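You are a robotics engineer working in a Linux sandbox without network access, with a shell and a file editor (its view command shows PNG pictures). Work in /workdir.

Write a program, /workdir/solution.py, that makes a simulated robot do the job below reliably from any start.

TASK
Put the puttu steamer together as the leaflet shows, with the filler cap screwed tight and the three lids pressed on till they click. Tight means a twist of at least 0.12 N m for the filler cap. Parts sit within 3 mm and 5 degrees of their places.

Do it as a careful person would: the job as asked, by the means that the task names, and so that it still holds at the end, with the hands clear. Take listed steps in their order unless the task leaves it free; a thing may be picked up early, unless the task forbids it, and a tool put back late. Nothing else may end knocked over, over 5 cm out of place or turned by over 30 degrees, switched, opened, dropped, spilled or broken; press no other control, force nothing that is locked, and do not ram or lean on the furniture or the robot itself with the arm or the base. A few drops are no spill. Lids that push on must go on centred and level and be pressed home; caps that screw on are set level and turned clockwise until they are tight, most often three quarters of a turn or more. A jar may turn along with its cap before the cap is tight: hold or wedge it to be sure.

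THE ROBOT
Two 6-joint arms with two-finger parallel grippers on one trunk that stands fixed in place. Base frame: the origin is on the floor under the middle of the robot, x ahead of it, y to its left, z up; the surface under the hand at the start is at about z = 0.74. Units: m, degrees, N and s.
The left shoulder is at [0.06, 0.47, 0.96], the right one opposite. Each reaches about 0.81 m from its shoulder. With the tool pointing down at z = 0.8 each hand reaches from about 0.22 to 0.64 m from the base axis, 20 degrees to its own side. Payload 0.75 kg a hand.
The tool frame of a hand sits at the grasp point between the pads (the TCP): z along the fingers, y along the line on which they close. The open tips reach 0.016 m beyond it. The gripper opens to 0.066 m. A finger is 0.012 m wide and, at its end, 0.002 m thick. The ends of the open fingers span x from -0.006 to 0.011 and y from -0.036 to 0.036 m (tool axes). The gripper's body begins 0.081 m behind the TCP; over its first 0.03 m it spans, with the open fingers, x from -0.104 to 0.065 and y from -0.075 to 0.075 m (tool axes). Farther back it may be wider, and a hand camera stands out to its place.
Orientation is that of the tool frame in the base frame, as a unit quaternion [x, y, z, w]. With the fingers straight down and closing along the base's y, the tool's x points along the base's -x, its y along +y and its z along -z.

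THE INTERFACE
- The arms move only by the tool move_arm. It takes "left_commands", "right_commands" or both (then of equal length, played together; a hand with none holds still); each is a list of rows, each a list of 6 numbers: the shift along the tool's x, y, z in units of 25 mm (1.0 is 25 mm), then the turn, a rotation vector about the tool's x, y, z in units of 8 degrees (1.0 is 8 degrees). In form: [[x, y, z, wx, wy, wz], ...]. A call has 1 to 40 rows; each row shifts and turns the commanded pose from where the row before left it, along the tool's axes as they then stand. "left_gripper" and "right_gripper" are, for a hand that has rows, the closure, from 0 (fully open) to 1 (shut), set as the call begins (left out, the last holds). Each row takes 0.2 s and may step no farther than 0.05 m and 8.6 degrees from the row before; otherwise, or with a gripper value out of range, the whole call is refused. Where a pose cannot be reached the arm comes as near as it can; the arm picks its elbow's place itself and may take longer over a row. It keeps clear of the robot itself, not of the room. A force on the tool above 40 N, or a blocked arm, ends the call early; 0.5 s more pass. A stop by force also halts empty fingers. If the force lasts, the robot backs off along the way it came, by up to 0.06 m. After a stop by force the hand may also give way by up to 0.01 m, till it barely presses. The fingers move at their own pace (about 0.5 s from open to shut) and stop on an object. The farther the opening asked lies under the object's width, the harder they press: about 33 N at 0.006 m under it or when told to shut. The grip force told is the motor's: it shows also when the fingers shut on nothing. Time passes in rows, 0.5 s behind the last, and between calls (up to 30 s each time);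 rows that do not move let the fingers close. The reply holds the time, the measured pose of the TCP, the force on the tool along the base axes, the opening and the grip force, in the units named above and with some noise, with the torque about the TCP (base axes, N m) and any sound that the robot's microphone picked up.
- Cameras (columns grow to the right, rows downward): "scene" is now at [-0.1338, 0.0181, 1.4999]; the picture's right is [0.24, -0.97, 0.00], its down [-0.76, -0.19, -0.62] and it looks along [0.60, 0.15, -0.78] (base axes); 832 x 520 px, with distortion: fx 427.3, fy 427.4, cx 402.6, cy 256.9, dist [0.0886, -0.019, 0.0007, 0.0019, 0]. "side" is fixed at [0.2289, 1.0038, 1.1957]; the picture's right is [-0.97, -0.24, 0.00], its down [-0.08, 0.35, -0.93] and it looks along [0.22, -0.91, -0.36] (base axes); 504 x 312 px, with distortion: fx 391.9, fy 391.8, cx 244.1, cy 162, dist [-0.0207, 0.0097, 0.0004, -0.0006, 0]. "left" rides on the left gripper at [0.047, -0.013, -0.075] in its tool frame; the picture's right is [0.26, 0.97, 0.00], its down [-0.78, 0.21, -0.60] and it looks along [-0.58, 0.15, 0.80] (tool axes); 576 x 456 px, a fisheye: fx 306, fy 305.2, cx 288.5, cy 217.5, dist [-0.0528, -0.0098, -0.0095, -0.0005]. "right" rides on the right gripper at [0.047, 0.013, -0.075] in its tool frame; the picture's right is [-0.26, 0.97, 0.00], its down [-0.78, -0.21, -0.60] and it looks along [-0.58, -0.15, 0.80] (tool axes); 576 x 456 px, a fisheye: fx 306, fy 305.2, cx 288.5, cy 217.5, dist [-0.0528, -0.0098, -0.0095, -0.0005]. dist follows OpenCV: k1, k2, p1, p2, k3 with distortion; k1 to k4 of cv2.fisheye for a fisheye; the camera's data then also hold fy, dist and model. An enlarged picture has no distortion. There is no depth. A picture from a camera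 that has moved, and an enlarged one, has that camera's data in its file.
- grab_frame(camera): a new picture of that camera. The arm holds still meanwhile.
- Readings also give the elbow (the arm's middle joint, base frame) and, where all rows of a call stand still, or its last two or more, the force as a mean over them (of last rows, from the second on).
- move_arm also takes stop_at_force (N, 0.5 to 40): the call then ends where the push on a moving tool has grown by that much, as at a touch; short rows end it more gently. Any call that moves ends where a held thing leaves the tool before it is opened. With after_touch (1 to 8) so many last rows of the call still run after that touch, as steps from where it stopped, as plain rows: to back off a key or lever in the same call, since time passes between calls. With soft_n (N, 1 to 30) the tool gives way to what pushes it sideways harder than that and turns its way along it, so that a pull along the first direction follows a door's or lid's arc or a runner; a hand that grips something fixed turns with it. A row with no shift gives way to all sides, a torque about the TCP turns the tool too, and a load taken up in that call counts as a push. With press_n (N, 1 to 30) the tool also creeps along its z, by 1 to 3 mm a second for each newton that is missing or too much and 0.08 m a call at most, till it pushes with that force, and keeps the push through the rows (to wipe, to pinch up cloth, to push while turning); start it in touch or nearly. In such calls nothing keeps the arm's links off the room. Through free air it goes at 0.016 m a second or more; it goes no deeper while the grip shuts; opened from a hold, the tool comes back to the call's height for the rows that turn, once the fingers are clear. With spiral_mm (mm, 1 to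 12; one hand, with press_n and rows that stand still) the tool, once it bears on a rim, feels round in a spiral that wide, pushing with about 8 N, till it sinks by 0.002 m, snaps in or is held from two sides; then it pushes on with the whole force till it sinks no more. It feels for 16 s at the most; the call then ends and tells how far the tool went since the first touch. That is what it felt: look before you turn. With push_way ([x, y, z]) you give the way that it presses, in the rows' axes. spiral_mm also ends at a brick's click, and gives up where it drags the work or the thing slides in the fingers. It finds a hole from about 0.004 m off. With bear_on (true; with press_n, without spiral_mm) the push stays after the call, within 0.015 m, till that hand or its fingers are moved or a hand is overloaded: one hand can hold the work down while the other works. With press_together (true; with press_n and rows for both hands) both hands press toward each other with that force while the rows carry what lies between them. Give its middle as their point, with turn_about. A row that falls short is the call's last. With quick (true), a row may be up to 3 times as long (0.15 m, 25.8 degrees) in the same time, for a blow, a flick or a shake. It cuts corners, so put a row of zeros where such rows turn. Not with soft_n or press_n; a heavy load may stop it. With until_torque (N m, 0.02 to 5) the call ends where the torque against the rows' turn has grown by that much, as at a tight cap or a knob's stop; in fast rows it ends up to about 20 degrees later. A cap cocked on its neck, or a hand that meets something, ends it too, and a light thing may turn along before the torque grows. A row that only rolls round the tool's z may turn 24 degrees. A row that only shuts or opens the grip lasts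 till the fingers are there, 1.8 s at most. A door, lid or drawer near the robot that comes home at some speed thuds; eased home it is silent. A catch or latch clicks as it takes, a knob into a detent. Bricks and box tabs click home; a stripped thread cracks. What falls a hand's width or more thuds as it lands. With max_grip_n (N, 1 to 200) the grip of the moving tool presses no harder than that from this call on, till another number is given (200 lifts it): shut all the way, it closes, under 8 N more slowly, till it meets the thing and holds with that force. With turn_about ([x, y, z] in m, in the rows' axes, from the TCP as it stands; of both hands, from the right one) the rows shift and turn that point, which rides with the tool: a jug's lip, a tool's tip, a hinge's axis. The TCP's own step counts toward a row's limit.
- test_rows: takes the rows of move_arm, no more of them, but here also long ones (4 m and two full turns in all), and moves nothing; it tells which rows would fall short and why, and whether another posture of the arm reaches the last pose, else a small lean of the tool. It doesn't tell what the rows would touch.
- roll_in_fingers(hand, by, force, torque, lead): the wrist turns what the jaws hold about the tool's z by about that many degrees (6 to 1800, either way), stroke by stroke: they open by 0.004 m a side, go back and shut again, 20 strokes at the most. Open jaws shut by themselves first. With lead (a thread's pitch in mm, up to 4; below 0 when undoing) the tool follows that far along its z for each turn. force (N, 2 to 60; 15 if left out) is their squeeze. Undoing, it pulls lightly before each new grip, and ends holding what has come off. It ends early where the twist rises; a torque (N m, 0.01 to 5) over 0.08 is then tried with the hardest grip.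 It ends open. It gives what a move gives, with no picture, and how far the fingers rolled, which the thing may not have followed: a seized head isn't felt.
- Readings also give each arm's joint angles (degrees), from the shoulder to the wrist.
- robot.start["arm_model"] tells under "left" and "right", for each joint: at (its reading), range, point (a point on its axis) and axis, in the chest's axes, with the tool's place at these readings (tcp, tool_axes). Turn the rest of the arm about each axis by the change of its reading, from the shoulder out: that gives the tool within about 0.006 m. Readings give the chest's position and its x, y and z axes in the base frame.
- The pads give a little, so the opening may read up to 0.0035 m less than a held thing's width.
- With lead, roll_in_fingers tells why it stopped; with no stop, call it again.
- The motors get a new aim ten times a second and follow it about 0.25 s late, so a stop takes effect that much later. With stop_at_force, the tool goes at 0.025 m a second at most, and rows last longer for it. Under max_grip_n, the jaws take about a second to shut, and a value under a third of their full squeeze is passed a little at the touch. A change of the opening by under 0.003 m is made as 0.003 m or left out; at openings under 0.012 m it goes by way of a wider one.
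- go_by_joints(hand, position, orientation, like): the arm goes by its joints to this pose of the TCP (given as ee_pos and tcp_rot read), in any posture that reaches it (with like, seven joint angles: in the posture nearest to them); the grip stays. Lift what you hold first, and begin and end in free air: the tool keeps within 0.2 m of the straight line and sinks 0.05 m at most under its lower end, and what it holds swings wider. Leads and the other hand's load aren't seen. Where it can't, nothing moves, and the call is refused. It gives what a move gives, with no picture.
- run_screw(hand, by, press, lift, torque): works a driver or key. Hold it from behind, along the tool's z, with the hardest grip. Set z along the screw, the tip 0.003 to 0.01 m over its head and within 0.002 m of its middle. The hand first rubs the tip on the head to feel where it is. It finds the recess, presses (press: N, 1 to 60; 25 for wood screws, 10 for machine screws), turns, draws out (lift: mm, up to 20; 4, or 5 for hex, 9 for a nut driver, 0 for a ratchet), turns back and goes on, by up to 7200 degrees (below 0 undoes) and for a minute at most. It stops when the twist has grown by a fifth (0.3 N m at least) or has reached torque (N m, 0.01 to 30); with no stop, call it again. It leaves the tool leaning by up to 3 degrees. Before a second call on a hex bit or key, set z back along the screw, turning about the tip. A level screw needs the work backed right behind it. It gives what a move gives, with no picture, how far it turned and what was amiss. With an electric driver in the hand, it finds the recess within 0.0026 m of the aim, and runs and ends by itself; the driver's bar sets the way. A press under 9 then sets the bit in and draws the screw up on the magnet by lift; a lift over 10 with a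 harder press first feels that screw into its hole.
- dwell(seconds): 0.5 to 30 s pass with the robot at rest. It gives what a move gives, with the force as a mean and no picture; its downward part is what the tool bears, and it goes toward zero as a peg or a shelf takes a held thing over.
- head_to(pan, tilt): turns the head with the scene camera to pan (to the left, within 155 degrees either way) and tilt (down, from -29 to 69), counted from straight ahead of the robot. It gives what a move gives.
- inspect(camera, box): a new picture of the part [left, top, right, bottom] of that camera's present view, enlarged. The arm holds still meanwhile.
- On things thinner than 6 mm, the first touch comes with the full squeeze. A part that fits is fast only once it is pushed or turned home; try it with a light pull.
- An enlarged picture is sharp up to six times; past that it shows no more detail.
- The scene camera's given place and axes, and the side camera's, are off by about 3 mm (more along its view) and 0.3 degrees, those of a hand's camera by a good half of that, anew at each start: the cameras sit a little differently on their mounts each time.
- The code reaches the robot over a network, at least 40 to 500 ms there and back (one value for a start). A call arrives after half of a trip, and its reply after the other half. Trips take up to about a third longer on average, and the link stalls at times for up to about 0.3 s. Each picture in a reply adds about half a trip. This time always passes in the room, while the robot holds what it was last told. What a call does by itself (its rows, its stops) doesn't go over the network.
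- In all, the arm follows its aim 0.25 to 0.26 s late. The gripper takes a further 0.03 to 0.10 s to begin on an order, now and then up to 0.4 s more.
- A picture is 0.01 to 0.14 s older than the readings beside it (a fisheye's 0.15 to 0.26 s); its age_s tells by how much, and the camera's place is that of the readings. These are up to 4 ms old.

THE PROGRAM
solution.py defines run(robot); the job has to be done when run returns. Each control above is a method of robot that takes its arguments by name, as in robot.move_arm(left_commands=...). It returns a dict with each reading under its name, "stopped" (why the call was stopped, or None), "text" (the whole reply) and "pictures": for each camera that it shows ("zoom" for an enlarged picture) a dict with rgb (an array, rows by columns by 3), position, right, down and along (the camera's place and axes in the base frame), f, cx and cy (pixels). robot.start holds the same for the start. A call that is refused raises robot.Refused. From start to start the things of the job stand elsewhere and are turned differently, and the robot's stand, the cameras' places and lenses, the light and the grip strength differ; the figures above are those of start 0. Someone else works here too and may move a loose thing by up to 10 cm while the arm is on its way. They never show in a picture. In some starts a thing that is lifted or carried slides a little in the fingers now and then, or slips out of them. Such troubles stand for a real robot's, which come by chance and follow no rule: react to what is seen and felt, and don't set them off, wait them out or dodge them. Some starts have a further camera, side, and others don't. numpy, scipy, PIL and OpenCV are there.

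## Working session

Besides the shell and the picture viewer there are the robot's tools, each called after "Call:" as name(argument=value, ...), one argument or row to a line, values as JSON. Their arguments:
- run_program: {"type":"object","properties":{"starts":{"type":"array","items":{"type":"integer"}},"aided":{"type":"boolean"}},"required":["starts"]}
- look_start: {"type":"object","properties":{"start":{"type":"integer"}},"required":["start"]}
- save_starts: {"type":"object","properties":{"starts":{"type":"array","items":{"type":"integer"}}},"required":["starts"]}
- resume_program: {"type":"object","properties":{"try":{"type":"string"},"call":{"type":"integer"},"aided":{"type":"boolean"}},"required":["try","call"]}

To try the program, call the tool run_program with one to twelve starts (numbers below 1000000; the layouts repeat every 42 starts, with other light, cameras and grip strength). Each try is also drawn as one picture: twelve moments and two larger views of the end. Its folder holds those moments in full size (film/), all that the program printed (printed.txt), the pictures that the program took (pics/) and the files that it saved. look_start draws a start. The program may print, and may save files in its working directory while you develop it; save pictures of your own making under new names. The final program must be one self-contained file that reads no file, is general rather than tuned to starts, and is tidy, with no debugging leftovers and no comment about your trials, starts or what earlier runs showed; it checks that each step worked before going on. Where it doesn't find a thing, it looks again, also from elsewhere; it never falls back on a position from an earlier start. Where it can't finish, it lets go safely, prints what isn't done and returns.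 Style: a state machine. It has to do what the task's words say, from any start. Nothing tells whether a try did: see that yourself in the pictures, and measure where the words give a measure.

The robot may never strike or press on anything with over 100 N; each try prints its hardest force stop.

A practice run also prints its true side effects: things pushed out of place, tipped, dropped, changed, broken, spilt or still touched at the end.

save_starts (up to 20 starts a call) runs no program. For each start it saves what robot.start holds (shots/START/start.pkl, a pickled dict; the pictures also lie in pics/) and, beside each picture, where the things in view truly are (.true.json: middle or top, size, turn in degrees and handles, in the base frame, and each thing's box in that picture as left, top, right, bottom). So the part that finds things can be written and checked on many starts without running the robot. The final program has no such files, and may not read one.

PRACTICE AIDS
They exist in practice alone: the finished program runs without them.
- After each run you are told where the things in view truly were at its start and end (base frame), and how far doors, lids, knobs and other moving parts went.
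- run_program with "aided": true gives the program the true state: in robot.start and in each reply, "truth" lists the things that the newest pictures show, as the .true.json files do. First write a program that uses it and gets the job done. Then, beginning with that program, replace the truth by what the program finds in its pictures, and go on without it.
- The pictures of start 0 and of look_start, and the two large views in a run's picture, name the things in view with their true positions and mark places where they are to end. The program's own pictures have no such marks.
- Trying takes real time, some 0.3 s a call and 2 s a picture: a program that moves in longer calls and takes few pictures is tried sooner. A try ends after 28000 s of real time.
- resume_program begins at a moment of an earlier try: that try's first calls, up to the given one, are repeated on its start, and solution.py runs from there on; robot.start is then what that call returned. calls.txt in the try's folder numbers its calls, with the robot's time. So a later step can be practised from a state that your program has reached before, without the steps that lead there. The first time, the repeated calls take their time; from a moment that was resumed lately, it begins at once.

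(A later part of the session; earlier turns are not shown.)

```bash
cd /workdir; cat src/50_scene.py
```

```text
# ---------------------------------------------------------------- finding the parts and keeping track of them

WORK_AREA = (0.18, 0.74), (-0.45, 0.69)
BOARD_HEIGHT, BOARD_THICKNESS = 0.75, 0.012
STANDING = spread((2.5, 2.5, 0.4), (0.15, 0.15, 1.0))
LYING = spread(2.5, (2, 2.5, 0))
TILTS_ON_BOARD = {"ring": (18, 38), "tube": (90,), "sleeve": (90,), "sieve": (97,), "lid": (15,)}  # of a dropped part, degrees
TILTS_ON_PLATE = {"cap": (0,), "ring": (0, 22, 40), "lid": (0, 20)}


class Scene:
    """The arms, the cameras and the parts that have been found."""

    def __init__(self, robot):
        self.robot, self.belief = robot, Belief()
        self.left, self.right = self.arms = [Arm(robot, self.belief, name) for name in ("left", "right")]
        self.head, self.board = Frame(self.belief), Frame(self.belief)
        self.board.put(None, pose(UP * BOARD_HEIGHT), spread((0, 0, 5), 0))
        self.parts, self.doubted = [], set()
        self.missing = [Part(self.belief, kind) for kind, count in COUNT.items() for _ in range(count)]
        self.overview, self.last_seen = None, np.r_[np.mean(WORK_AREA, 1), BOARD_HEIGHT]

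    def all(self, kind):
        return [part for part in self.parts if part.kind == kind]

    def on_board(self, part):
        return abs(part.pos[2] - self.board.pos[2]) < 0.003 and part.axis[2] > 0.99

    # -- pictures

    def aim_head(self):
        way = np.r_[np.mean(WORK_AREA, 1), BOARD_HEIGHT] - self.robot.start["pictures"]["scene"]["position"]
        self.robot.head_to(pan=float(np.degrees(np.arctan2(way[1], way[0]))),
                           tilt=float(np.degrees(np.arctan2(-way[2], norm(way[:2])))))
        self.robot.dwell(seconds=0.5)
        pic = self.robot.grab_frame(camera="scene")["pictures"]["scene"]
        self.head.put(None, camera_pose(pic), spread(3, 0.3))
        self.overview = View(pic, self.head)

    def zoom(self, points):
        """An enlarged picture from the head that takes in these points, without what the arms hide."""
        uv, size = self.overview.project(points), self.overview.size
        half = np.minimum(max((np.ptp(uv, axis=0) / size).max(), 1 / 6), 1) * size / 2
        middle = np.clip((uv.min(0) + uv.max(0)) / 2, half, size - half)
        box = np.r_[middle - half, middle + half].round().astype(int).tolist()
        view = View(self.robot.inspect(camera="scene", box=box)["pictures"]["zoom"], self.head)
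        for arm in self.arms:
            places = arm.chain(arm.q + arm.play(arm.q))[0]
            for piece in finger_pieces(arm.gap) + [box_points(box) for box in BODY]:
                view.cover(apply(arm.T, piece.reshape(-1, 3)), 3)
            for link in (places[1:3], places[2:4]):
                view.cover(padded(link, 0.045), 3)
        return view

    def zoom_on(self, parts, margin=0.015):
        return self.zoom(padded(np.vstack([part.skin for part in parts]), margin))

    def hand_view(self, arm):
        view = View(self.robot.grab_frame(camera=arm.name)["pictures"][arm.name], arm.camera)
        for piece in finger_pieces(arm.gap):
            view.cover(apply(arm.T, piece.reshape(-1, 3)), 4)
        return view

    # -- the search

    def search_from(self, arm, target):
        """Search for the missing parts around a point, with a hand's camera."""
        view = self.hand_view(arm)
        self.explain([view], [], 0)
        self.find([(view, np.add.outer(target[:2], (-0.1, 0.1)))])

    def stand(self, part, pos, cov=STANDING, yaw=0.0):
        part.put(self.board, pose(np.r_[pos[:2], self.board.pos[2]], spin(2, yaw)), cov)

    def spots(self, view, part, area, blur=2):
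        """The places in an area where the view has most edges like those of the part, if it were shifted there."""
        cell, grid, eye = 0.05, np.linspace(-0.025, 0.025, 21), view.camera.pos
        twists = np.zeros((6, grid.size ** 2))
        twists[:2] = np.reshape(np.meshgrid(grid, grid), (2, -1))
        found, was = [], part.T
        for x, y in itertools.product(*(np.arange(low + cell / 2, high + cell / 2, cell) for low, high in area)):
            part.put(part.parent, pose((x, y, was[2, 3]), was[:3, :3]), part.slack)
            points, ways, weights = part.outline(eye, (14 if part.kind in ("pot", "plate") else 6) * MM / norm(part.pos - eye))
            keep = ~part.hides(points, eye)
            if part.kind == "plate":
                keep &= abs(norm((points - part.pos)[:, :2]) - 0.05) > 0.03
            trace = Trace(view, part, points[keep], ways[keep], weights[keep])
            scores = trace.scores(twists, blur) / trace.weights.sum()
            found.append((scores.max(), np.array([x, y]) + twists[:2, scores.argmax()]))
        part.put(part.parent, was, part.slack)
        return sorted(found, key=lambda spot: -spot[0])

    def fit_standing(self, view, part, place):
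        """Fit a part that stands near this place; the pose and the share of its edges that were found."""
        results = []
        for yaw in np.radians(np.arange(0, 120, 15) if part.kind == "plate" else [0]):
            self.stand(part, place, spread((2.5, 2.5, 3), (0.15, 0.15, 6 * (part.kind == "plate"))), yaw)
            fit = Fit([view], [part], self.near(part)).search(3, 300).refine((2.0, 1.3, 1.0))
            results.append((self.evidence(fit), part.T))
            fit.undo()
        return max(results, key=lambda result: result[0])

    @staticmethod
    def evidence(fit):
        """The share of a single part's edges that were found, less if most of it is out of sight."""
        (view,), (part,), (match, count) = fit.views, fit.parts, fit.match()
        eye = view.camera.pos
        points = part.outline(eye, 4 / view.f[0])[0]
        return match * min(1.0, 0.5 + 0.7 * count / (~part.hides(points, eye)).sum()) * (count > 25)

    def near(self, part):
        return [other for other in self.parts if other is not part and norm(other.middle - part.middle) < 0.3]

    def overlaps(self, part):
        core = (part.skin + part.middle) / 2
        return any(other.distance(part.skin).min() < -0.004 or norm(other.middle - core).min() < 0.6 * RADIUS[other.kind] * MM
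                   for other in self.near(part) if other not in part.stack)

    def confirm(self, part, T, view, least):
        """Count a part that may stand at T as found if it does; without a view, a close look is taken."""
        part.put(self.board, T, spread((3, 3, 5), (0.3, 0.3, 2 * (part.kind == "plate"))))
        if self.overlaps(part):
            return False
        view = view or self.zoom_on([part])
        fit = Fit([view], [part], self.near(part)).search().refine()
        found, evidence = part.T, self.evidence(fit)
        sunk = part.kind == "tube" and part.pos[2] < self.board.pos[2] - 0.006
        fit.undo()
        note("confirm", part.kind, found[:3, 3], (evidence, fit.match()[1]))
        if evidence < least:
            return False
        if not sunk:
            ray = found[:3, 3] - view.camera.pos
            level = found[:3, 3] + ray * (self.board.pos[2] - found[2, 3]) / ray[2]
            self.stand(part, level, yaw=np.arctan2(found[1, 0], found[0, 0]))
        else:
            part.put(self.board, found, spread(4, 0.3))
        Fit([view], [part], self.near(part)).search().refine().accept()
        self.missing.remove(part)
        self.parts.append(part)
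        return True

    def tiles(self):
        """Pictures from the head that cover the work area, each with its piece of that."""
        cuts = [np.linspace(low, high, 1 + int(np.ceil((high - low) / most))) for (low, high), most in zip(WORK_AREA, (0.3, 0.4))]
        areas = [(across, along) for across in zip(cuts[0], cuts[0][1:]) for along in zip(cuts[1], cuts[1][1:])]
        return [(self.zoom(padded(np.array(list(itertools.product(*area, (0.75, 0.87)))), 0.06)), area) for area in areas]

    def find(self, tiles, least=0.8):
        """Search the pictures for the missing parts, standing upright."""
        for kind in COUNT:
            wanted = [part for part in self.missing if part.kind == kind]
            if not wanted:
                continue
            self.stand(wanted[0], (0, 0))
            spots = sorted((spot + (view,) for view, area in tiles for spot in self.spots(view, wanted[0], area)),
                           key=lambda spot: -spot[0])
            places, fits = [], []
            for score, place, view in spots:
                self.stand(wanted[0], place)
                if score > 0.45 and len(places) < len(wanted) + 4 and all(norm(place - other) > 0.012 for other in places) \
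                        and not self.overlaps(wanted[0]):
                    places.append(place)
                    fits.append(self.fit_standing(view, wanted[0], place) + (view,))
                    if sum(fit[0] > 0.9 for fit in fits) == len(wanted):
                        break
            for match, T, view in sorted(fits, key=lambda fit: -fit[0]):
                plain = view.fisheye or match > 0.92 and kind not in ("pot", "plate", "tube")
                if wanted and match > least and self.confirm(wanted[0], T, view if plain else None, least - 0.1):
                    wanted.pop(0)

    def may_lie(self, part):
        """Whether the part's pose makes sense: in reach, on its bearer, clear of the others and, if flat, not seen edge on."""
        edge_on = HEIGHT[part.kind] < 30 and part.axis @ unit(self.head.pos - part.pos) < 0.35
        borne = part.parent is self.board or norm((part.middle - part.parent.pos)[:2]) < RADIUS[part.parent.kind] * MM
        in_reach = min(norm(part.middle - arm.shoulder) for arm in self.arms) < 0.75
        return in_reach and borne and not edge_on and not self.overlaps(part)

    def find_lying(self, part, bearer, tiles, tilts, least=0.8):
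        """Search the pictures for a missing part that lies on the bearer with one of these tilts, perhaps against something."""
        floor = bearer.pos[2] if bearer is self.board else bearer.at(PLATE_TOP)[2]
        rolls = part.kind in ("tube", "sleeve")
        spots, tried, fits = [], [], []
        for tilt in tilts:
            for yaw in range(0, 180 if rolls else 360, 6 if tilt > 45 else 30 if tilt else 360):
                rot = spin(2, np.radians(yaw)) @ spin(1, np.radians(tilt))
                lying = pose(UP * (floor - (SKIN[part.kind] @ rot[2]).min()), rot)
                part.put(bearer, lying, LYING)
                spots += [(score, shifted(lying, np.r_[place, 0]), view)
                          for view, area in tiles for score, place in self.spots(view, part, area, 4)]
        for score, T, view in sorted(spots, key=lambda spot: -spot[0])[:500]:
            part.put(bearer, T, LYING)
            if len(tried) < 10 and all(norm(part.middle - other) > 0.02 for other in tried) and self.may_lie(part):
                tried.append(part.middle)
                for way_round in [T] + [T @ pose(UP * HEIGHT[part.kind] * MM, spin(0, np.pi))] * rolls:
                    part.put(bearer, way_round, 16 * LYING)
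                    fit = Fit([view], [part], self.near(part)).search(10, 6000).refine()
                    fits.append((self.evidence(fit) * self.may_lie(part), part.T))
                    note("fallen", score, part.middle / MM, part.axis, self.evidence(fit), fit.match()[1])
                    fit.undo()
        for _, T in sorted(fits, key=lambda fit: -fit[0])[:3]:
            part.put(bearer, T, 4 * LYING)
            fit = Fit([self.zoom_on([part], 0.03)], [part], self.near(part)).search(10, 6000).refine()
            note("fallen!", part.middle / MM, part.axis, self.evidence(fit), fit.match()[1])
            if self.evidence(fit) > least and self.may_lie(part):
                fit.accept()
                self.missing.remove(part)
                return self.parts.append(part)
            fit.undo()

    def find_dropped(self, tiles):
        """Search for the missing parts in the ways that they may lie after a fall, on the plate and then on the board."""
        for plate, part in itertools.product(self.all("plate"), list(self.missing)):
            if part.kind in TILTS_ON_PLATE:
                over_plate = self.zoom_on([plate], 0.03), np.add.outer(plate.pos[:2], (-0.1, 0.1))
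                self.find_lying(part, plate, [over_plate], TILTS_ON_PLATE[part.kind])
        for (view, _), other in itertools.product(tiles, self.parts):
            view.cover(other.skin, 2)
        for part in list(self.missing):
            self.find_lying(part, self.board, tiles, TILTS_ON_BOARD.get(part.kind, ()))

    # -- keeping track

    def pile(self, part):
        """The part and those that it bears."""
        return [other for other in self.parts if part in other.stack]

    def lose(self, part):
        for rider in self.pile(part):
            self.parts.remove(rider)
            self.missing.append(rider)
        self.last_seen = part.pos

    def look(self, focus, arm=None, head=True, least=0.55, else_at=()):
        """Correct the belief from fresh pictures; tells whether the parts in focus were about where they should be,
        or the first of them at one of the other poses given."""
        views = ([self.hand_view(arm)] if arm else []) + ([self.zoom_on(focus)] if head and focus else [])
        if len(else_at):
            self.pick_pose(views, focus[0], focus[1:], [focus[0].T] + list(else_at))
        return self.explain(views, focus, least)

    def pick_pose(self, views, part, bearers, poses):
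        """Put a part at the pose near which it fits the views best; the first is the likeliest."""
        poses, pile, merits = inverse(part.parent.T) @ poses, self.pile(part), []
        if bearers:
            self.explain(views, bearers, 0.55, pile)
        for local in poses:
            part.put(part.parent, part.parent.T @ local, part.slack)
            fit = Fit(views, pile, self.near(part)).search(5, 600).refine((2.0, 1.3, 1.0))
            match, count = fit.match()
            merits.append(match - 1 / np.sqrt(count + 1) + 0.08 * (not merits))
            fit.undo()
            note("pose", part.kind, match, count)
            if merits[-1] > 0.84:
                break
        part.put(part.parent, part.parent.T @ poses[np.argmax(merits)], part.slack)

    def explain(self, views, focus, least, unsure=()):
        """Fit all but the unsure parts to the views, allowing those in focus more and more freedom till they match."""
        for part in self.parts:
            part.loosen(spread(0.04, 0.01))
        cov, fits = self.belief.cov.copy(), []
        for freedom in (0, 1, 3):
            for part in {bearer for part in focus for bearer in part.stack}:
                part.loosen(freedom ** 2 * part.slack)
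            fit = Fit(views, [part for part in self.parts if part not in unsure], unsure).search(8, 2000 * (1 + freedom)).refine()
            each = [fit.match(part, view) for part in focus + [None] for view in views]
            seen = all(match > 0.55 or count < 40 for match, count in map(fit.match, focus)) \
                and all(match > least and count > 15 for match, count in map(fit.match, focus[:1])) and fit.match()[0] > 0.55
            note("look", fit, focus, seen, freedom)
            fit.undo()
            self.belief.cov[:] = cov
            if seen:
                fits.append((fit.merit() - 5 * freedom, fit))
                if all(match > 0.75 - 10 / max(count, 1) for match, count in each) \
                        and all(fit.match(part)[0] > 0.88 for part in focus if isinstance(part.parent, Arm)):
                    break
        if fits:
            fit = max(fits, key=lambda pair: pair[0])[1]
            fit.accept()
            self.doubted |= {part for part in self.parts if fit.match(part)[0] < 0.3 and fit.match(part)[1] > 60}
        return bool(fits)

    def retrace(self, plate):
        """Find the plate on the pot again, after it has turned or both have been moved."""
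        pot, area = plate.parent, np.add.outer(plate.pos[:2], (-0.125, 0.125))
        place = self.spots(self.zoom(padded(plate.skin, 0.11)), plate, area)[0][1]
        self.stand(pot, pot.pos[:2] + place - plate.pos[:2], yaw=pot.yaw)
        return self.look([plate], else_at=plate.T @ pose(rot=spin(2, np.radians(sorted(range(-180, 180, 10), key=abs)[1:]))))

    def review(self):
        """With the arms aside: give up the parts that are gone from their places, and search for all that are missing."""
        for plate in self.all("plate"):
            if isinstance(plate.parent, Part) and (self.look([plate], least=0.7) or self.retrace(plate)):
                self.doubted -= set(plate.stack)
        tiles = self.tiles()
        fit = Fit([view for view, _ in tiles], self.parts).refine()
        fit.undo()
        for part in list(self.parts):
            match, count = fit.match(part)
            loose = part.parent is self.board and len(self.pile(part)) == 1
            exposed = loose or part.kind == "tube"
            if part in self.parts and (exposed and match < 0.7 and count > 30 or part in self.doubted) \
                    and not isinstance(part.stack[-1].parent, Arm) and not self.look([part], least=0.7 if loose else 0.55):
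                note("lost", part.kind, part.pos, match, count)
                self.lose(part)
        self.doubted = set()
        self.find(tiles)
        self.find_dropped(tiles)
```

```bash
cd /workdir; cat src/30_vision.py; cat dev/drops.py; cat dev/off.py; cat dev/l.sh dev/b.sh
```

```text
# ---------------------------------------------------------------- pictures, and fitting the parts' edges to them

def camera_pose(pic):
    axes = Rotation.from_matrix(np.column_stack([pic["right"], pic["down"], pic["along"]]))
    return pose(pic["position"], axes.as_matrix())


class View:
    """A picture and the frame of its camera. free marks the pixels that may show parts."""

    def __init__(self, pic, camera):
        self.rgb, self.camera = pic["rgb"], camera
        self.size = np.array(self.rgb.shape[1::-1])
        self.f = np.array([pic["f"], pic.get("fy", pic["f"])])
        self.centre = np.array([pic["cx"], pic["cy"]])
        self.dist, self.fisheye = pic.get("dist"), pic.get("model") == "fisheye"
        self.free = np.zeros(self.rgb.shape[:2], np.uint8)
        self.free[3:-3, 3:-3] = 1
        if self.fisheye:
            rows, cols = np.indices(self.free.shape)
            self.free[np.hypot(cols - self.centre[0], rows - self.centre[1]) > 0.96 * self.f[0]] = 0
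        self.image = np.sqrt(self.rgb.astype(np.float32) + 12) * 24
        self.smooth = cv2.GaussianBlur(self.image, (0, 0), 0.7)
        self.maps = {}

    def project(self, points):
        c = apply(inverse(self.camera.T), points)
        if self.fisheye:
            r = norm(c[..., :2]) + 1e-12
            angle = np.minimum(np.arctan2(r, c[..., 2]), 1.3)
            xy = c[..., :2] * (angle * np.polyval(np.r_[self.dist[::-1], 1], angle ** 2) / r)[..., None]
        else:
            xy = c[..., :2] / np.maximum(c[..., 2:], 1e-3)
            if self.dist is not None:
                k1, k2, p1, p2, k3 = self.dist
                x, y = np.clip(xy[..., 0], -1.8, 1.8), np.clip(xy[..., 1], -1.8, 1.8)
                r2 = x * x + y * y
                gain = 1 + r2 * (k1 + r2 * (k2 + r2 * k3))
                xy = np.stack([x * gain + 2 * p1 * x * y + p2 * (r2 + 2 * x * x),
                               y * gain + 2 * p2 * x * y + p1 * (r2 + 2 * y * y)], -1)
        return xy * self.f + self.centre

    def shows(self, uv):
        at = np.clip(np.round(uv).astype(int), 0, self.size - 1)
        return self.free[at[..., 1], at[..., 0]] > 0

    def cover(self, points, margin):
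        """Rule out the part of the picture that a convex body with these corners takes up."""
        hull = cv2.convexHull(np.clip(self.project(points), -9999, 9999).astype(np.int32))
        cv2.fillConvexPoly(self.free, hull, 0)
        cv2.polylines(self.free, [hull], True, 0, 2 * margin)

    def edge_maps(self, blur):
        """For each of eight directions, how surely (0 to 1) an edge across it lies near each pixel."""
        if blur not in self.maps:
            if 0 not in self.maps:
                soft = cv2.GaussianBlur(self.image, (0, 0), 1.0)
                dx, dy = cv2.Sobel(soft, -1, 1, 0) / 8, cv2.Sobel(soft, -1, 0, 1) / 8
                xx, yy, xy = (dx * dx).sum(2), (dy * dy).sum(2), (dx * dy).sum(2)
                way, strength = 0.5 * np.arctan2(2 * xy, xx - yy), np.hypot(xx - yy, 2 * xy)
                sure = strength / (strength + 20 + 12 * np.median(strength))
                self.maps[0] = [(sure * np.cos(way - k * np.pi / 8) ** 12).astype(np.float32) for k in range(8)]
            disc = cv2.getStructuringElement(cv2.MORPH_ELLIPSE, (2 * (blur // 2) + 1,) * 2)
            maps = np.array([cv2.GaussianBlur(cv2.dilate(m, disc), (0, 0), 0.5 * blur) for m in self.maps[0]])
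            maps[:, self.free == 0] = 0.2
            self.maps[blur] = maps
        return self.maps[blur]

    def edges_across(self, uv, normal, reach):
        """The edges on a line across each point: offsets in pixels, and how sure each is (0 where there is none)."""
        steps = np.arange(-reach - 1.5, reach + 1.6, 0.5)
        line = steps[None, :, None] * normal[:, None]
        along = normal[:, ::-1] * (1, -1)
        colour = sum(cv2.remap(self.smooth, ((uv + k * along)[:, None] + line).astype(np.float32), None,
                               cv2.INTER_LINEAR, borderMode=cv2.BORDER_REPLICATE) for k in (-1.5, 0, 1.5)) / 3
        slope = norm(colour[:, 4:] - colour[:, :-4])
        before, here, after = slope[:, :-2], slope[:, 1:-1], slope[:, 2:]
        peak = (here >= before) & (here > after)
        offset = steps[3:-3] + 0.25 * peak * (before - after) / np.minimum(before - 2 * here + after, -1e-6)
        return offset, peak * here ** 2 / (here ** 2 + 14 * here + 150)


class Trace:
    """The edge points of a part that a view should show, some pixels apart, and how they move with the part."""

    def __init__(self, view, part, points, ways, weights):
        self.view, self.part, self.weights = view, part, weights
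        self.uv = view.project(points)
        slope = np.stack(view.project(points + 1e-5 * np.eye(3)[:, None]) - self.uv, -1) / 1e-5
        self.normal = unit((slope @ ways[..., None])[..., 0])[:, ::-1] * (1, -1)
        self.motion = np.concatenate([slope, np.cross((points - part.pos)[:, None], slope)], -1)

    def moves(self, twists):
        return (self.motion.reshape(-1, 6).astype(np.float32) @ twists.astype(np.float32)).reshape(len(self.uv), 2, -1)

    def scores(self, twists, blur):
        """How much of it lies on edges after each of the twists (in columns)."""
        moves = self.moves(twists)
        cols, rows = (np.clip(moves[:, k] + self.uv[:, k, None] + 0.5, 0, self.view.size[k] - 1).astype(int) for k in (0, 1))
        way = np.round(np.arctan2(self.normal[:, 1], self.normal[:, 0]) * 8 / np.pi).astype(int) % 8
        return self.weights @ self.view.edge_maps(blur)[way[:, None], rows, cols]


def traces(view, parts, others, pixels):
    """The traces of the parts in a view, without what they and the others hide."""
    eye, found = view.camera.pos, []
    for index, part in enumerate(parts):
        points, ways, weights = part.outline(eye, pixels / view.f[0])
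        found.append((points, ways, weights, np.full(len(points), index)))
    columns = [np.concatenate(column) for column in zip(*found)]
    keep = view.shows(view.project(columns[0]))
    for part in list(parts) + list(others):
        keep[keep] = ~part.hides(columns[0][keep], eye)
    chosen = [keep & (columns[3] == index) for index in range(len(parts))]
    return [Trace(view, part, *(column[mine] for column in columns[:3]))
            for part, mine in zip(parts, chosen) if mine.sum() >= 4]


class Fit:
    """Corrects the belief till the edges of the parts lie on those in the views. The others only hide things."""

    def __init__(self, views, parts, others=()):
        self.views, self.parts, self.others = views, parts, others
        self.belief = parts[0].belief
        self.start = self.belief.x.copy()
        self.root = np.linalg.cholesky(self.belief.cov + 1e-14 * np.eye(len(self.start)))
        self.u, self.cov = np.zeros(len(self.start)), np.eye(len(self.start))
        self.hits = []

    def traces(self, pixels):
        """Each trace with the twist of its part against its camera per standard deviation."""
        return [(trace, trace.part.slope_against(view.camera) @ self.root)
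                for view in self.views for trace in traces(view, self.parts, self.others, pixels)]

    def move(self, step):
        self.u = self.u + step
        self.belief.x[:] = self.start + self.root @ self.u

    def search(self, rounds=7, draws=2000):
        """Find the edges roughly, anywhere within the belief's uncertainty."""
        random, lines = np.random.default_rng(0), self.traces(9)
        if not lines:
            return self
        sway = sum(slope.T @ np.einsum("pia,pib->ab", trace.motion, trace.motion) @ slope / len(trace.uv)
                   for trace, slope in lines)
        size, ways = np.linalg.eigh(sway)
        ways = ways[:, size > 1.5][:, -14:]
        cov = 1.5 * np.eye(ways.shape[1])
        for _ in range(rounds if ways.size else 0):
            tries = np.linalg.cholesky(cov) @ random.standard_normal((len(cov), draws))
            tries[:, 0] = 0
            score, widest = -0.5 * ((tries + (self.u @ ways)[:, None]) ** 2).sum(0), 0
            for trace, slope in lines:
                twists = slope @ ways @ tries
                swept = np.median(trace.moves(twists[:, :50]).std(2))
                score += trace.scores(twists, int(np.clip(swept / 3.5, 1, 5)))
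                widest = max(widest, swept)
            best = tries[:, np.argsort(-score)[:30]]
            self.move(ways @ best[:, 0])
            cov = 0.02 * (best - best[:, :1]) @ (best - best[:, :1]).T + 0.1 * cov
            if widest < 1.5:
                break
            lines = self.traces(9)
        return self

    def refine(self, widths=(3.0, 1.8, 1.2, 1.0)):
        """Lay the edges exactly."""
        for width in widths:
            lines = [(trace, slope, (trace.normal[..., None] * trace.motion).sum(1))
                     + trace.view.edges_across(trace.uv, trace.normal, np.ceil(3 * width))
                     for trace, slope in self.traces(4)]
            step = np.zeros(len(self.u))
            for _ in range(4):
                matrix, pull, self.hits = np.eye(len(step)), -self.u, []
                for trace, slope, across, offset, sure in lines:
                    miss = offset - (across @ (slope @ step))[:, None]
                    merit = sure * np.exp(-0.5 * (miss / width) ** 2)
                    pick = np.arange(len(merit)), merit.argmax(1)
                    weighted = across.T * trace.weights * merit[pick] / (3 * width ** 2)
                    matrix += slope.T @ (weighted @ across) @ slope
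                    pull = pull + slope.T @ (weighted @ offset[pick])
                    self.hits.append((trace, (sure * (abs(miss) < 1.2)).max(1) > 0.2))
                step = np.linalg.solve(matrix, pull)
            self.cov = np.linalg.inv(matrix)
            self.move(step)
        return self

    def match(self, part=None, view=None):
        """The share of the edges in sight that were found, and how many points are in sight."""
        mine = [(trace.weights, hit) for trace, hit in self.hits if part in (None, trace.part) and view in (None, trace.view)]
        if not mine:
            return 0.0, 0
        weights, hit = (np.concatenate(column) for column in zip(*mine))
        return weights @ hit / weights.sum(), len(hit)

    def merit(self):
        return sum(trace.weights @ (hit - 0.5) for trace, hit in self.hits)

    def accept(self):
        self.move(0)
        cov = self.root @ self.cov @ self.root.T
        self.belief.cov[:] = (cov + cov.T) / 2

    def undo(self):
        self.belief.x[:] = self.start


DROPPED = []
_run = run
def run(robot):
    global SKIP, RND
    RND = np.random.default_rng(int(abs(robot.start['left_ee_pos'][1] + robot.start['right_ee_pos'][2]) * 1e4))
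    if SCENARIO(robot) == 'ring': SKIP = ('tube', 'sleeve', 'sieve', 'lid')
    else:
        SKIP = ('cap', 'ring', 'sleeve', 'lid'); SEATS['tube'] = ('plate', 10, 20.4, 0, 1.5)
    Job.finish = lambda self: self.park(*self.scene.arms)
    _run(robot)
SCENARIO = lambda robot: 'ring' if RND.random() < .5 else 'sieve'
_align, _carry = Job.align, Job.carry
def drop(self):
    DROPPED.append(self.step); self.arm.open_to(0.04); self.arm.pause(6); note('DROP', self.part.pos / MM)
    raise Trouble('dropped on purpose')
def align(self):
    if self.part.kind == 'ring' and self.step not in DROPPED and self.mounting:
        plate = self.seat.holder
        for _ in range(30):
            by = RND.uniform(.012, .05) * heading(np.array(RND.uniform(0, 6.28)))
            if norm((self.part.pos + by - plate.pos)[:2]) < .068: break
        self.arm.go_straight([shifted(self.arm.T, by + .006 * UP)], .07); drop(self)
    return _align(self)
def carry(self):
    if self.part.kind == 'sieve' and self.step not in DROPPED and self.mounting:
        arm = self.arm; DROPPED.append(self.step)
        for _ in range(60):
            spot = np.array([RND.uniform(.33, .55), RND.uniform(.33, .5), self.scene.board.pos[2] + RND.uniform(.03, .12)])
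            M = pose(spot, turn(np.radians(RND.uniform(10, 25)) * heading(np.array(RND.uniform(0, 6.28))))) @ pose(-self.part.pos)
            q = arm.solve(M @ arm.T)
            if np.isfinite(strain(q)) and self.planner.clearance(arm, q[None], .04, self.part, self.hold)[0][0] > .028:
                self.travel(arm, q); drop(self)
    return _carry(self)
Job.align, Job.carry = align, carry
import sys,pickle,glob,os,time
sys.path.insert(0,'/workdir/dev')
from mont import mont
for f in sorted(glob.glob('/workdir/src/*.py')): exec(compile(open(f).read(),f,'exec'))
exec(open('/workdir/dev/tail.py').read())
class Dummy:
    n=0;t=0;Refused=RuntimeError
ROBOT=Dummy(); T0=time.time()
def note(tag,*a):
    if tag not in('state',): print(tag,*a)
def load(run,n):
    return U(open(glob.glob(f'/workdir/runs/{run}*/st/{n}.pkl')[0],'rb')).load()[0]
import json
def pics_of(run):
    d=glob.glob(f'/workdir/runs/{run}*')[0]
    calls=[int(l.split()[0]) for l in open(d+'/calls.txt') if l.split() and l.split()[0].isdigit() and l.split()[-1] in ('grab_frame','inspect')]
    files=sorted((f for f in glob.glob(d+'/pics/*.png') if not os.path.basename(f).startswith('000')),key=lambda f:int(os.path.basename(f).split('_')[0]))
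    return dict(zip(calls[-len(files):],files))
def pic(f):
    d=json.load(open(f[:-4]+'.json')); d['rgb']=cv2.imread(f)[...,::-1].copy(); return d
def replay(run,n):
    """job at state n; pictures are served from the run, in order"""
    job=load(run,n); files=[f for k,f in sorted(pics_of(run).items()) if k>n]
    def serve(**k):
        f=files.pop(0); return {'pictures':{f[:-4].split('_')[-1]:pic(f)}}
    ROBOT.grab_frame=ROBOT.inspect=serve
    return job
_note=note
def note(tag,*a):
    if tag=='look':
        fit,focus,good,lvl=a
        mont([overlay(v,fit) for v in fit.views],2,'/workdir/tmp/m.png')
        print('look',good,lvl,' | '.join('%.2f/%d'%fit.match(None,v)+''.join(' %s %.2f/%d'%((p.kind,)+fit.match(p,v)) for p in focus) for v in fit.views))
    else: _note(tag,*a)
#!/bin/bash
# l.sh run [exclude-regex]
grep -v "confirm\|followed\|settle\|state .*\(carry\|align\|enter\|lower\|release\|check\|grasp\|approach\)${2:+\\|$2}" /workdir/runs/$1*/log.txt | cut -c1-${W:-170}
#!/bin/bash
# usage: b.sh 'RESUME=...' ['SKIP=...'] [extra files]
cd /workdir; printf 'RESUME=None; SKIP=()\n%s\n' "$1" > tmp/opt.py; shift; python3 dev/build.py dev/tail.py "$@" tmp/opt.py
```

```bash
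cd /workdir; W=150 dev/l.sh 039_start43 "look\|pose\|fallen \|hook\|dip\|seen\|way\|grasp" | head -120
```

```text
   0    0.0 state survey [('plate', 0)] None cpu 0 wall 0
  38   53.1 state choose [('plate', 0)] None cpu 12 wall 107
  38   53.1 plans [(0.1, 'left', array([0.5 , 0.39, 0.75]), 0)]
  50   76.2 enter 7.0 [-1.87  1.    1.98] [-5.4  3.3 -3.9]
  51   78.1 lower -2.0 [-0.07  0.75 -0.29] [ 2.  -1.   1.5]
  56   84.0 CHECK plate [ 0.12  0.34 -0.55] 0.0175
  56   84.0 state choose [('cap', 0)] left cpu 15 wall 187
  56   84.0 plans [(0.0, 'left', array([0.31, 0.17, 0.75]), 0)]
  72  119.9 enter 8.0 [ 0.06 -0.42  5.21] [-1.   1.4 -2. ]
  72  119.9 state start_thread [('cap', 0)] left cpu 22 wall 256
  73  121.3 state screw [('cap', 0)] left cpu 22 wall 261
  75  129.0 stroke False 139.6699 [ 1.55 -0.15  3.7 ] [-0.09 -0.1  -0.03] [ 1.3 -1.6  6.7]
  75  129.0 state regrip [('cap', 0)] left cpu 22 wall 291
  80  135.5 regrip [ 0.07 -0.14  4.51]
  82  139.2 state screw [('cap', 0)] left cpu 22 wall 314
  84  150.3 stroke False 139.9622 [-0.56  0.29  2.81] [0.01 0.   0.06] [ 1.1 -0.4  3.2]
  84  150.3 state regrip [('cap', 0)] left cpu 22 wall 356
  89  157.2 regrip [ 0.01 -0.12  3.1 ]
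  91  160.8 state screw [('cap', 0)] left cpu 23 wall 378
  93  171.9 stroke False 139.8539 [-0.44  0.71  1.33] [0.04 0.01 0.07] [ 0.  -1.7  4.6]
  93  171.9 state regrip [('cap', 0)] left cpu 23 wall 426
  98  178.4 regrip [ 0.05 -0.    1.51]
 100  181.9 state screw [('cap', 0)] left cpu 23 wall 447
 102  192.4 stroke True 81.2656 [-0.12  0.42  0.18] [ 0.07  0.16 -0.17] [ 4.1 -2.6  2.6]
 102  192.4 state tighten [('cap', 0)] left cpu 23 wall 493
 104  194.8 tighten 82.8025 [-0.15  0.52 -0.05] [0.06 0.12 0.16] [ 2.5 -1.7 12.9]
 105  195.9 tighten 86.4904 [-0.13  0.44 -0.  ] [0.08 0.12 0.25] [ 3.  -1.8 11.6]
 106  196.9 tighten 90.8774 [-0.14  0.57 -0.21] [0.12 0.16 0.21] [ 3.1 -1.9 10.5]
 106  196.9 state fastened [('cap', 0)] left cpu 23 wall 510
 112  202.8 CHECK cap [-0.01 -0.01 -0.07] 0.3689
 112  202.8 state choose [('ring', 0)] left cpu 25 wall 527
 112  202.8 plans [(1.8, 'left', array([0.32, 0.48, 0.75]), 0)]
 124  229.5 DROP [540.14 218.4  887.52]
 124  229.5 state recover [('ring', 0)] left cpu 26 wall 614
 139  262.3 state recover [('ring', 0)] left cpu 49 wall 708
 141  274.0 state review [('ring', 0)] left cpu 49 wall 725
 151  278.5 lost ring [0.54 0.2  0.84] 0.5356 222
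 153  278.5 fallen! [538.38 218.3  854.9 ] [-0.05  0.47  0.88] 0.9867 215
 153  278.5 state resume [('ring', 0)] left cpu 56 wall 767
 153  278.5 state choose [('ring', 0)] left cpu 56 wall 767
 153  278.5 plans [(5.9, 'left', array([0.54, 0.22, 0.85]), 0)]
 160  303.1 state recover [('ring', 0)] left cpu 58 wall 811
 175  335.2 state recover [('ring', 0)] left cpu 83 wall 906
 177  348.3 state review [('ring', 0)] left cpu 83 wall 920
 187  352.6 lost ring [0.54 0.2  0.84] 0.4212 211
 189  352.6 fallen! [519.91 195.49 856.69] [ 0.23 -0.68  0.7 ] 0.3659 125
 190  352.6 fallen! [442.59 207.96 857.85] [-0.3  -0.58  0.76] 0.2923 233
 191  352.6 fallen! [507.37 231.96 853.32] [0.04 0.41 0.91] 0.2873 222
 192  352.6 fallen! [700.33 136.62 759.94] [0.04 0.26 0.96] 0.5139 183
 193  352.6 fallen! [694.25 346.46 758.03] [-0.14 -0.09  0.99] 0.462 177
 194  352.6 fallen! [722.65 358.48 763.99] [-0.2   0.57  0.8 ] 0.5317 174
 194  352.6 state search [('ring', 0)] left cpu 101 wall 987
 283  517.3 state resume [('ring', 0)] left cpu 110 wall 1221
 283  517.3 state choose [('ring', 0)] left cpu 110 wall 1221
 283  517.3 plans [(1.8, 'left', array([0.34, 0.38, 0.75]), 0)]
 293  539.0 HEARD heard: thud
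 293  539.0 state recover [('ring', 0)] left cpu 112 wall 1256
 308  573.3 state recover [('ring', 0)] left cpu 137 wall 1342
 310  585.2 state review [('ring', 0)] left cpu 137 wall 1354
 320  589.8 lost ring [0.54 0.2  0.84] 0.5366 213
 322  589.8 fallen! [518.66 196.95 856.2 ] [ 0.32 -0.6   0.74] 0.4703 117
 323  589.8 fallen! [446.13 211.19 861.86] [-0.01 -0.72  0.69] 0.3427 214
 324  589.8 fallen! [478.76 210.09 856.82] [0.33 0.2  0.92] 0.389 199
 326  589.8 fallen! [485.68 213.43 853.65] [0.26 0.27 0.93] 0.4489 187
 327  589.8 fallen! [447.09 211.62 860.6 ] [-0.01 -0.71  0.7 ] 0.3717 211
 328  589.8 fallen! [537.04 243.9  838.25] [-0.1  -0.05  0.99] 0.332 153
 329  589.8 fallen! [701.25 136.65 759.61] [0.05 0.28 0.96] 0.5209 185
 330  589.8 fallen! [726.4  360.8  761.65] [-0.29  0.52  0.8 ] 0.4713 173
 331  589.8 fallen! [668.84 346.11 760.73] [0.3  0.15 0.94] 0.4154 180
 332  589.8 fallen! [701.23 136.49 759.66] [0.05 0.28 0.96] 0.5209 185
 333  589.8 fallen! [669.3  345.74 760.3 ] [0.3  0.17 0.94] 0.4216 180
 334  589.8 fallen! [693.95 346.76 758.86] [-0.14 -0.09  0.99] 0.5118 177
 334  589.8 state search [('ring', 0)] left cpu 167 wall 1449
 419  760.1 state resume [('ring', 0)] left cpu 177 wall 1631
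 419  760.1 state choose [('ring', 0)] left cpu 177 wall 1631
 419  760.1 plans [(1.9, 'left', array([0.32, 0.29, 0.75]), 0)]
 445  813.4 CHECK ring [ 1.21 -1.68 15.88] 34.5152
 445  813.4 TROUBLE the ring doesn't sit in its place
 445  813.4 state choose [('ring', 0)] left cpu 193 wall 1770
 445  813.4 plans [(3.1, 'left', array([0.54, 0.2 , 0.85]), 10)]
 468  868.0 CHECK ring [ 1.23 -1.72 14.34] 32.3719
 468  868.0 TROUBLE the ring doesn't sit in its place
 468  868.0 state choose [('ring', 0)] left cpu 201 wall 1886
 468  868.0 plans [(3.1, 'left', array([0.54, 0.2 , 0.85]), 10)]
 490  914.9 CHECK ring [-0.24  0.66 10.09] 13.0319
 490  914.9 TROUBLE the ring doesn't sit in its place
 490  914.9 state tamp [('ring', 0)] left cpu 208 wall 1947
 497  932.8 tamp 25.7934 [ 0.35 -0.55  1.13] [-0.4  0.2 -0.2]
 501  937.7 CHECK ring [0.31 0.7  6.5 ] 11.186
 501  937.7 TROUBLE the ring doesn't sit in its place
 501  937.7 state recover [('ring', 0)] left cpu 211 wall 1975
 503  944.6 state review [('ring', 0)] left cpu 211 wall 1979
 514  949.0 fallen! [512.72 235.15 849.58] [ 0.35 -0.13  0.93] 0.9968 209
 516  949.0 fallen! [452.86 206.47 859.69] [-0.7   0.38  0.6 ] 0.4693 190
 517  949.0 fallen! [445.41 210.69 863.02] [ 0.13 -0.56  0.82] 0.3831 209
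 518  949.0 fallen! [441.06 196.69 880.42] [-0.11  0.34  0.93] 0.387 238
 519  949.0 fallen! [688.44 153.81 770.44] [ 0.18 -0.44  0.88] 0.4541 185
 520  949.0 fallen! [678.66 341.11 765.76] [ 0.12 -0.07  0.99] 0.4718 180
 521  949.0 fallen! [703.93 144.67 762.16] [-0.14 -0.05  0.99] 0.4988 182
 521  949.0 state resume [('ring', 0)] left cpu 230 wall 2030
 523  949.0 CHECK ring [0.2  0.73 6.62] 10.5857
 523  949.0 TROUBLE the ring doesn't sit in its place
 523  949.0 state recover [('ring', 0)] left cpu 233 wall 2035
 523  949.0 state review [('ring', 0)] left cpu 233 wall 2035
 532  949.0 fallen! [453.1  206.36 859.63] [-0.72  0.38  0.58] 0.4114 189
 533  949.0 fallen! [443.96 211.17 862.58] [-0.02 -0.55  0.84] 0.3869 217
 534  949.0 fallen! [441.07 196.71 880.51] [-0.12  0.34  0.93] 0.3639 238
 535  949.0 fallen! [701.56 136.99 759.66] [0.04 0.27 0.96] 0.5392 183
 536  949.0 fallen! [688.61 153.82 770.27] [ 0.18 -0.44  0.88] 0.4541 185
 537  949.0 fallen! [667.   345.75 762.49] [0.31 0.15 0.94] 0.4314 180
 537  949.0 state resume [('ring', 0)] left cpu 248 wall 2074
 539  949.0 CHECK ring [0.19 0.72 6.62] 10.5494
 539  949.0 TROUBLE the ring doesn't sit in its place
 539  949.0 state recover [('ring', 0)] left cpu 250 wall 2079
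 539  949.0 state review [('ring', 0)] left cpu 250 wall 2079
 548  949.0 fallen! [453.65 206.37 859.16] [-0.73  0.37  0.58] 0.4374 185
 549  949.0 fallen! [446.2  210.94 862.13] [ 0.13 -0.57  0.81] 0.3894 207
 550  949.0 fallen! [440.81 196.67 880.72] [-0.11  0.34  0.93] 0.3648 238
 551  949.0 fallen! [701.87 137.32 759.45] [0.04 0.26 0.96] 0.5139 183
 552  949.0 fallen! [688.14 153.73 770.69] [ 0.18 -0.44  0.88] 0.4696 185
```

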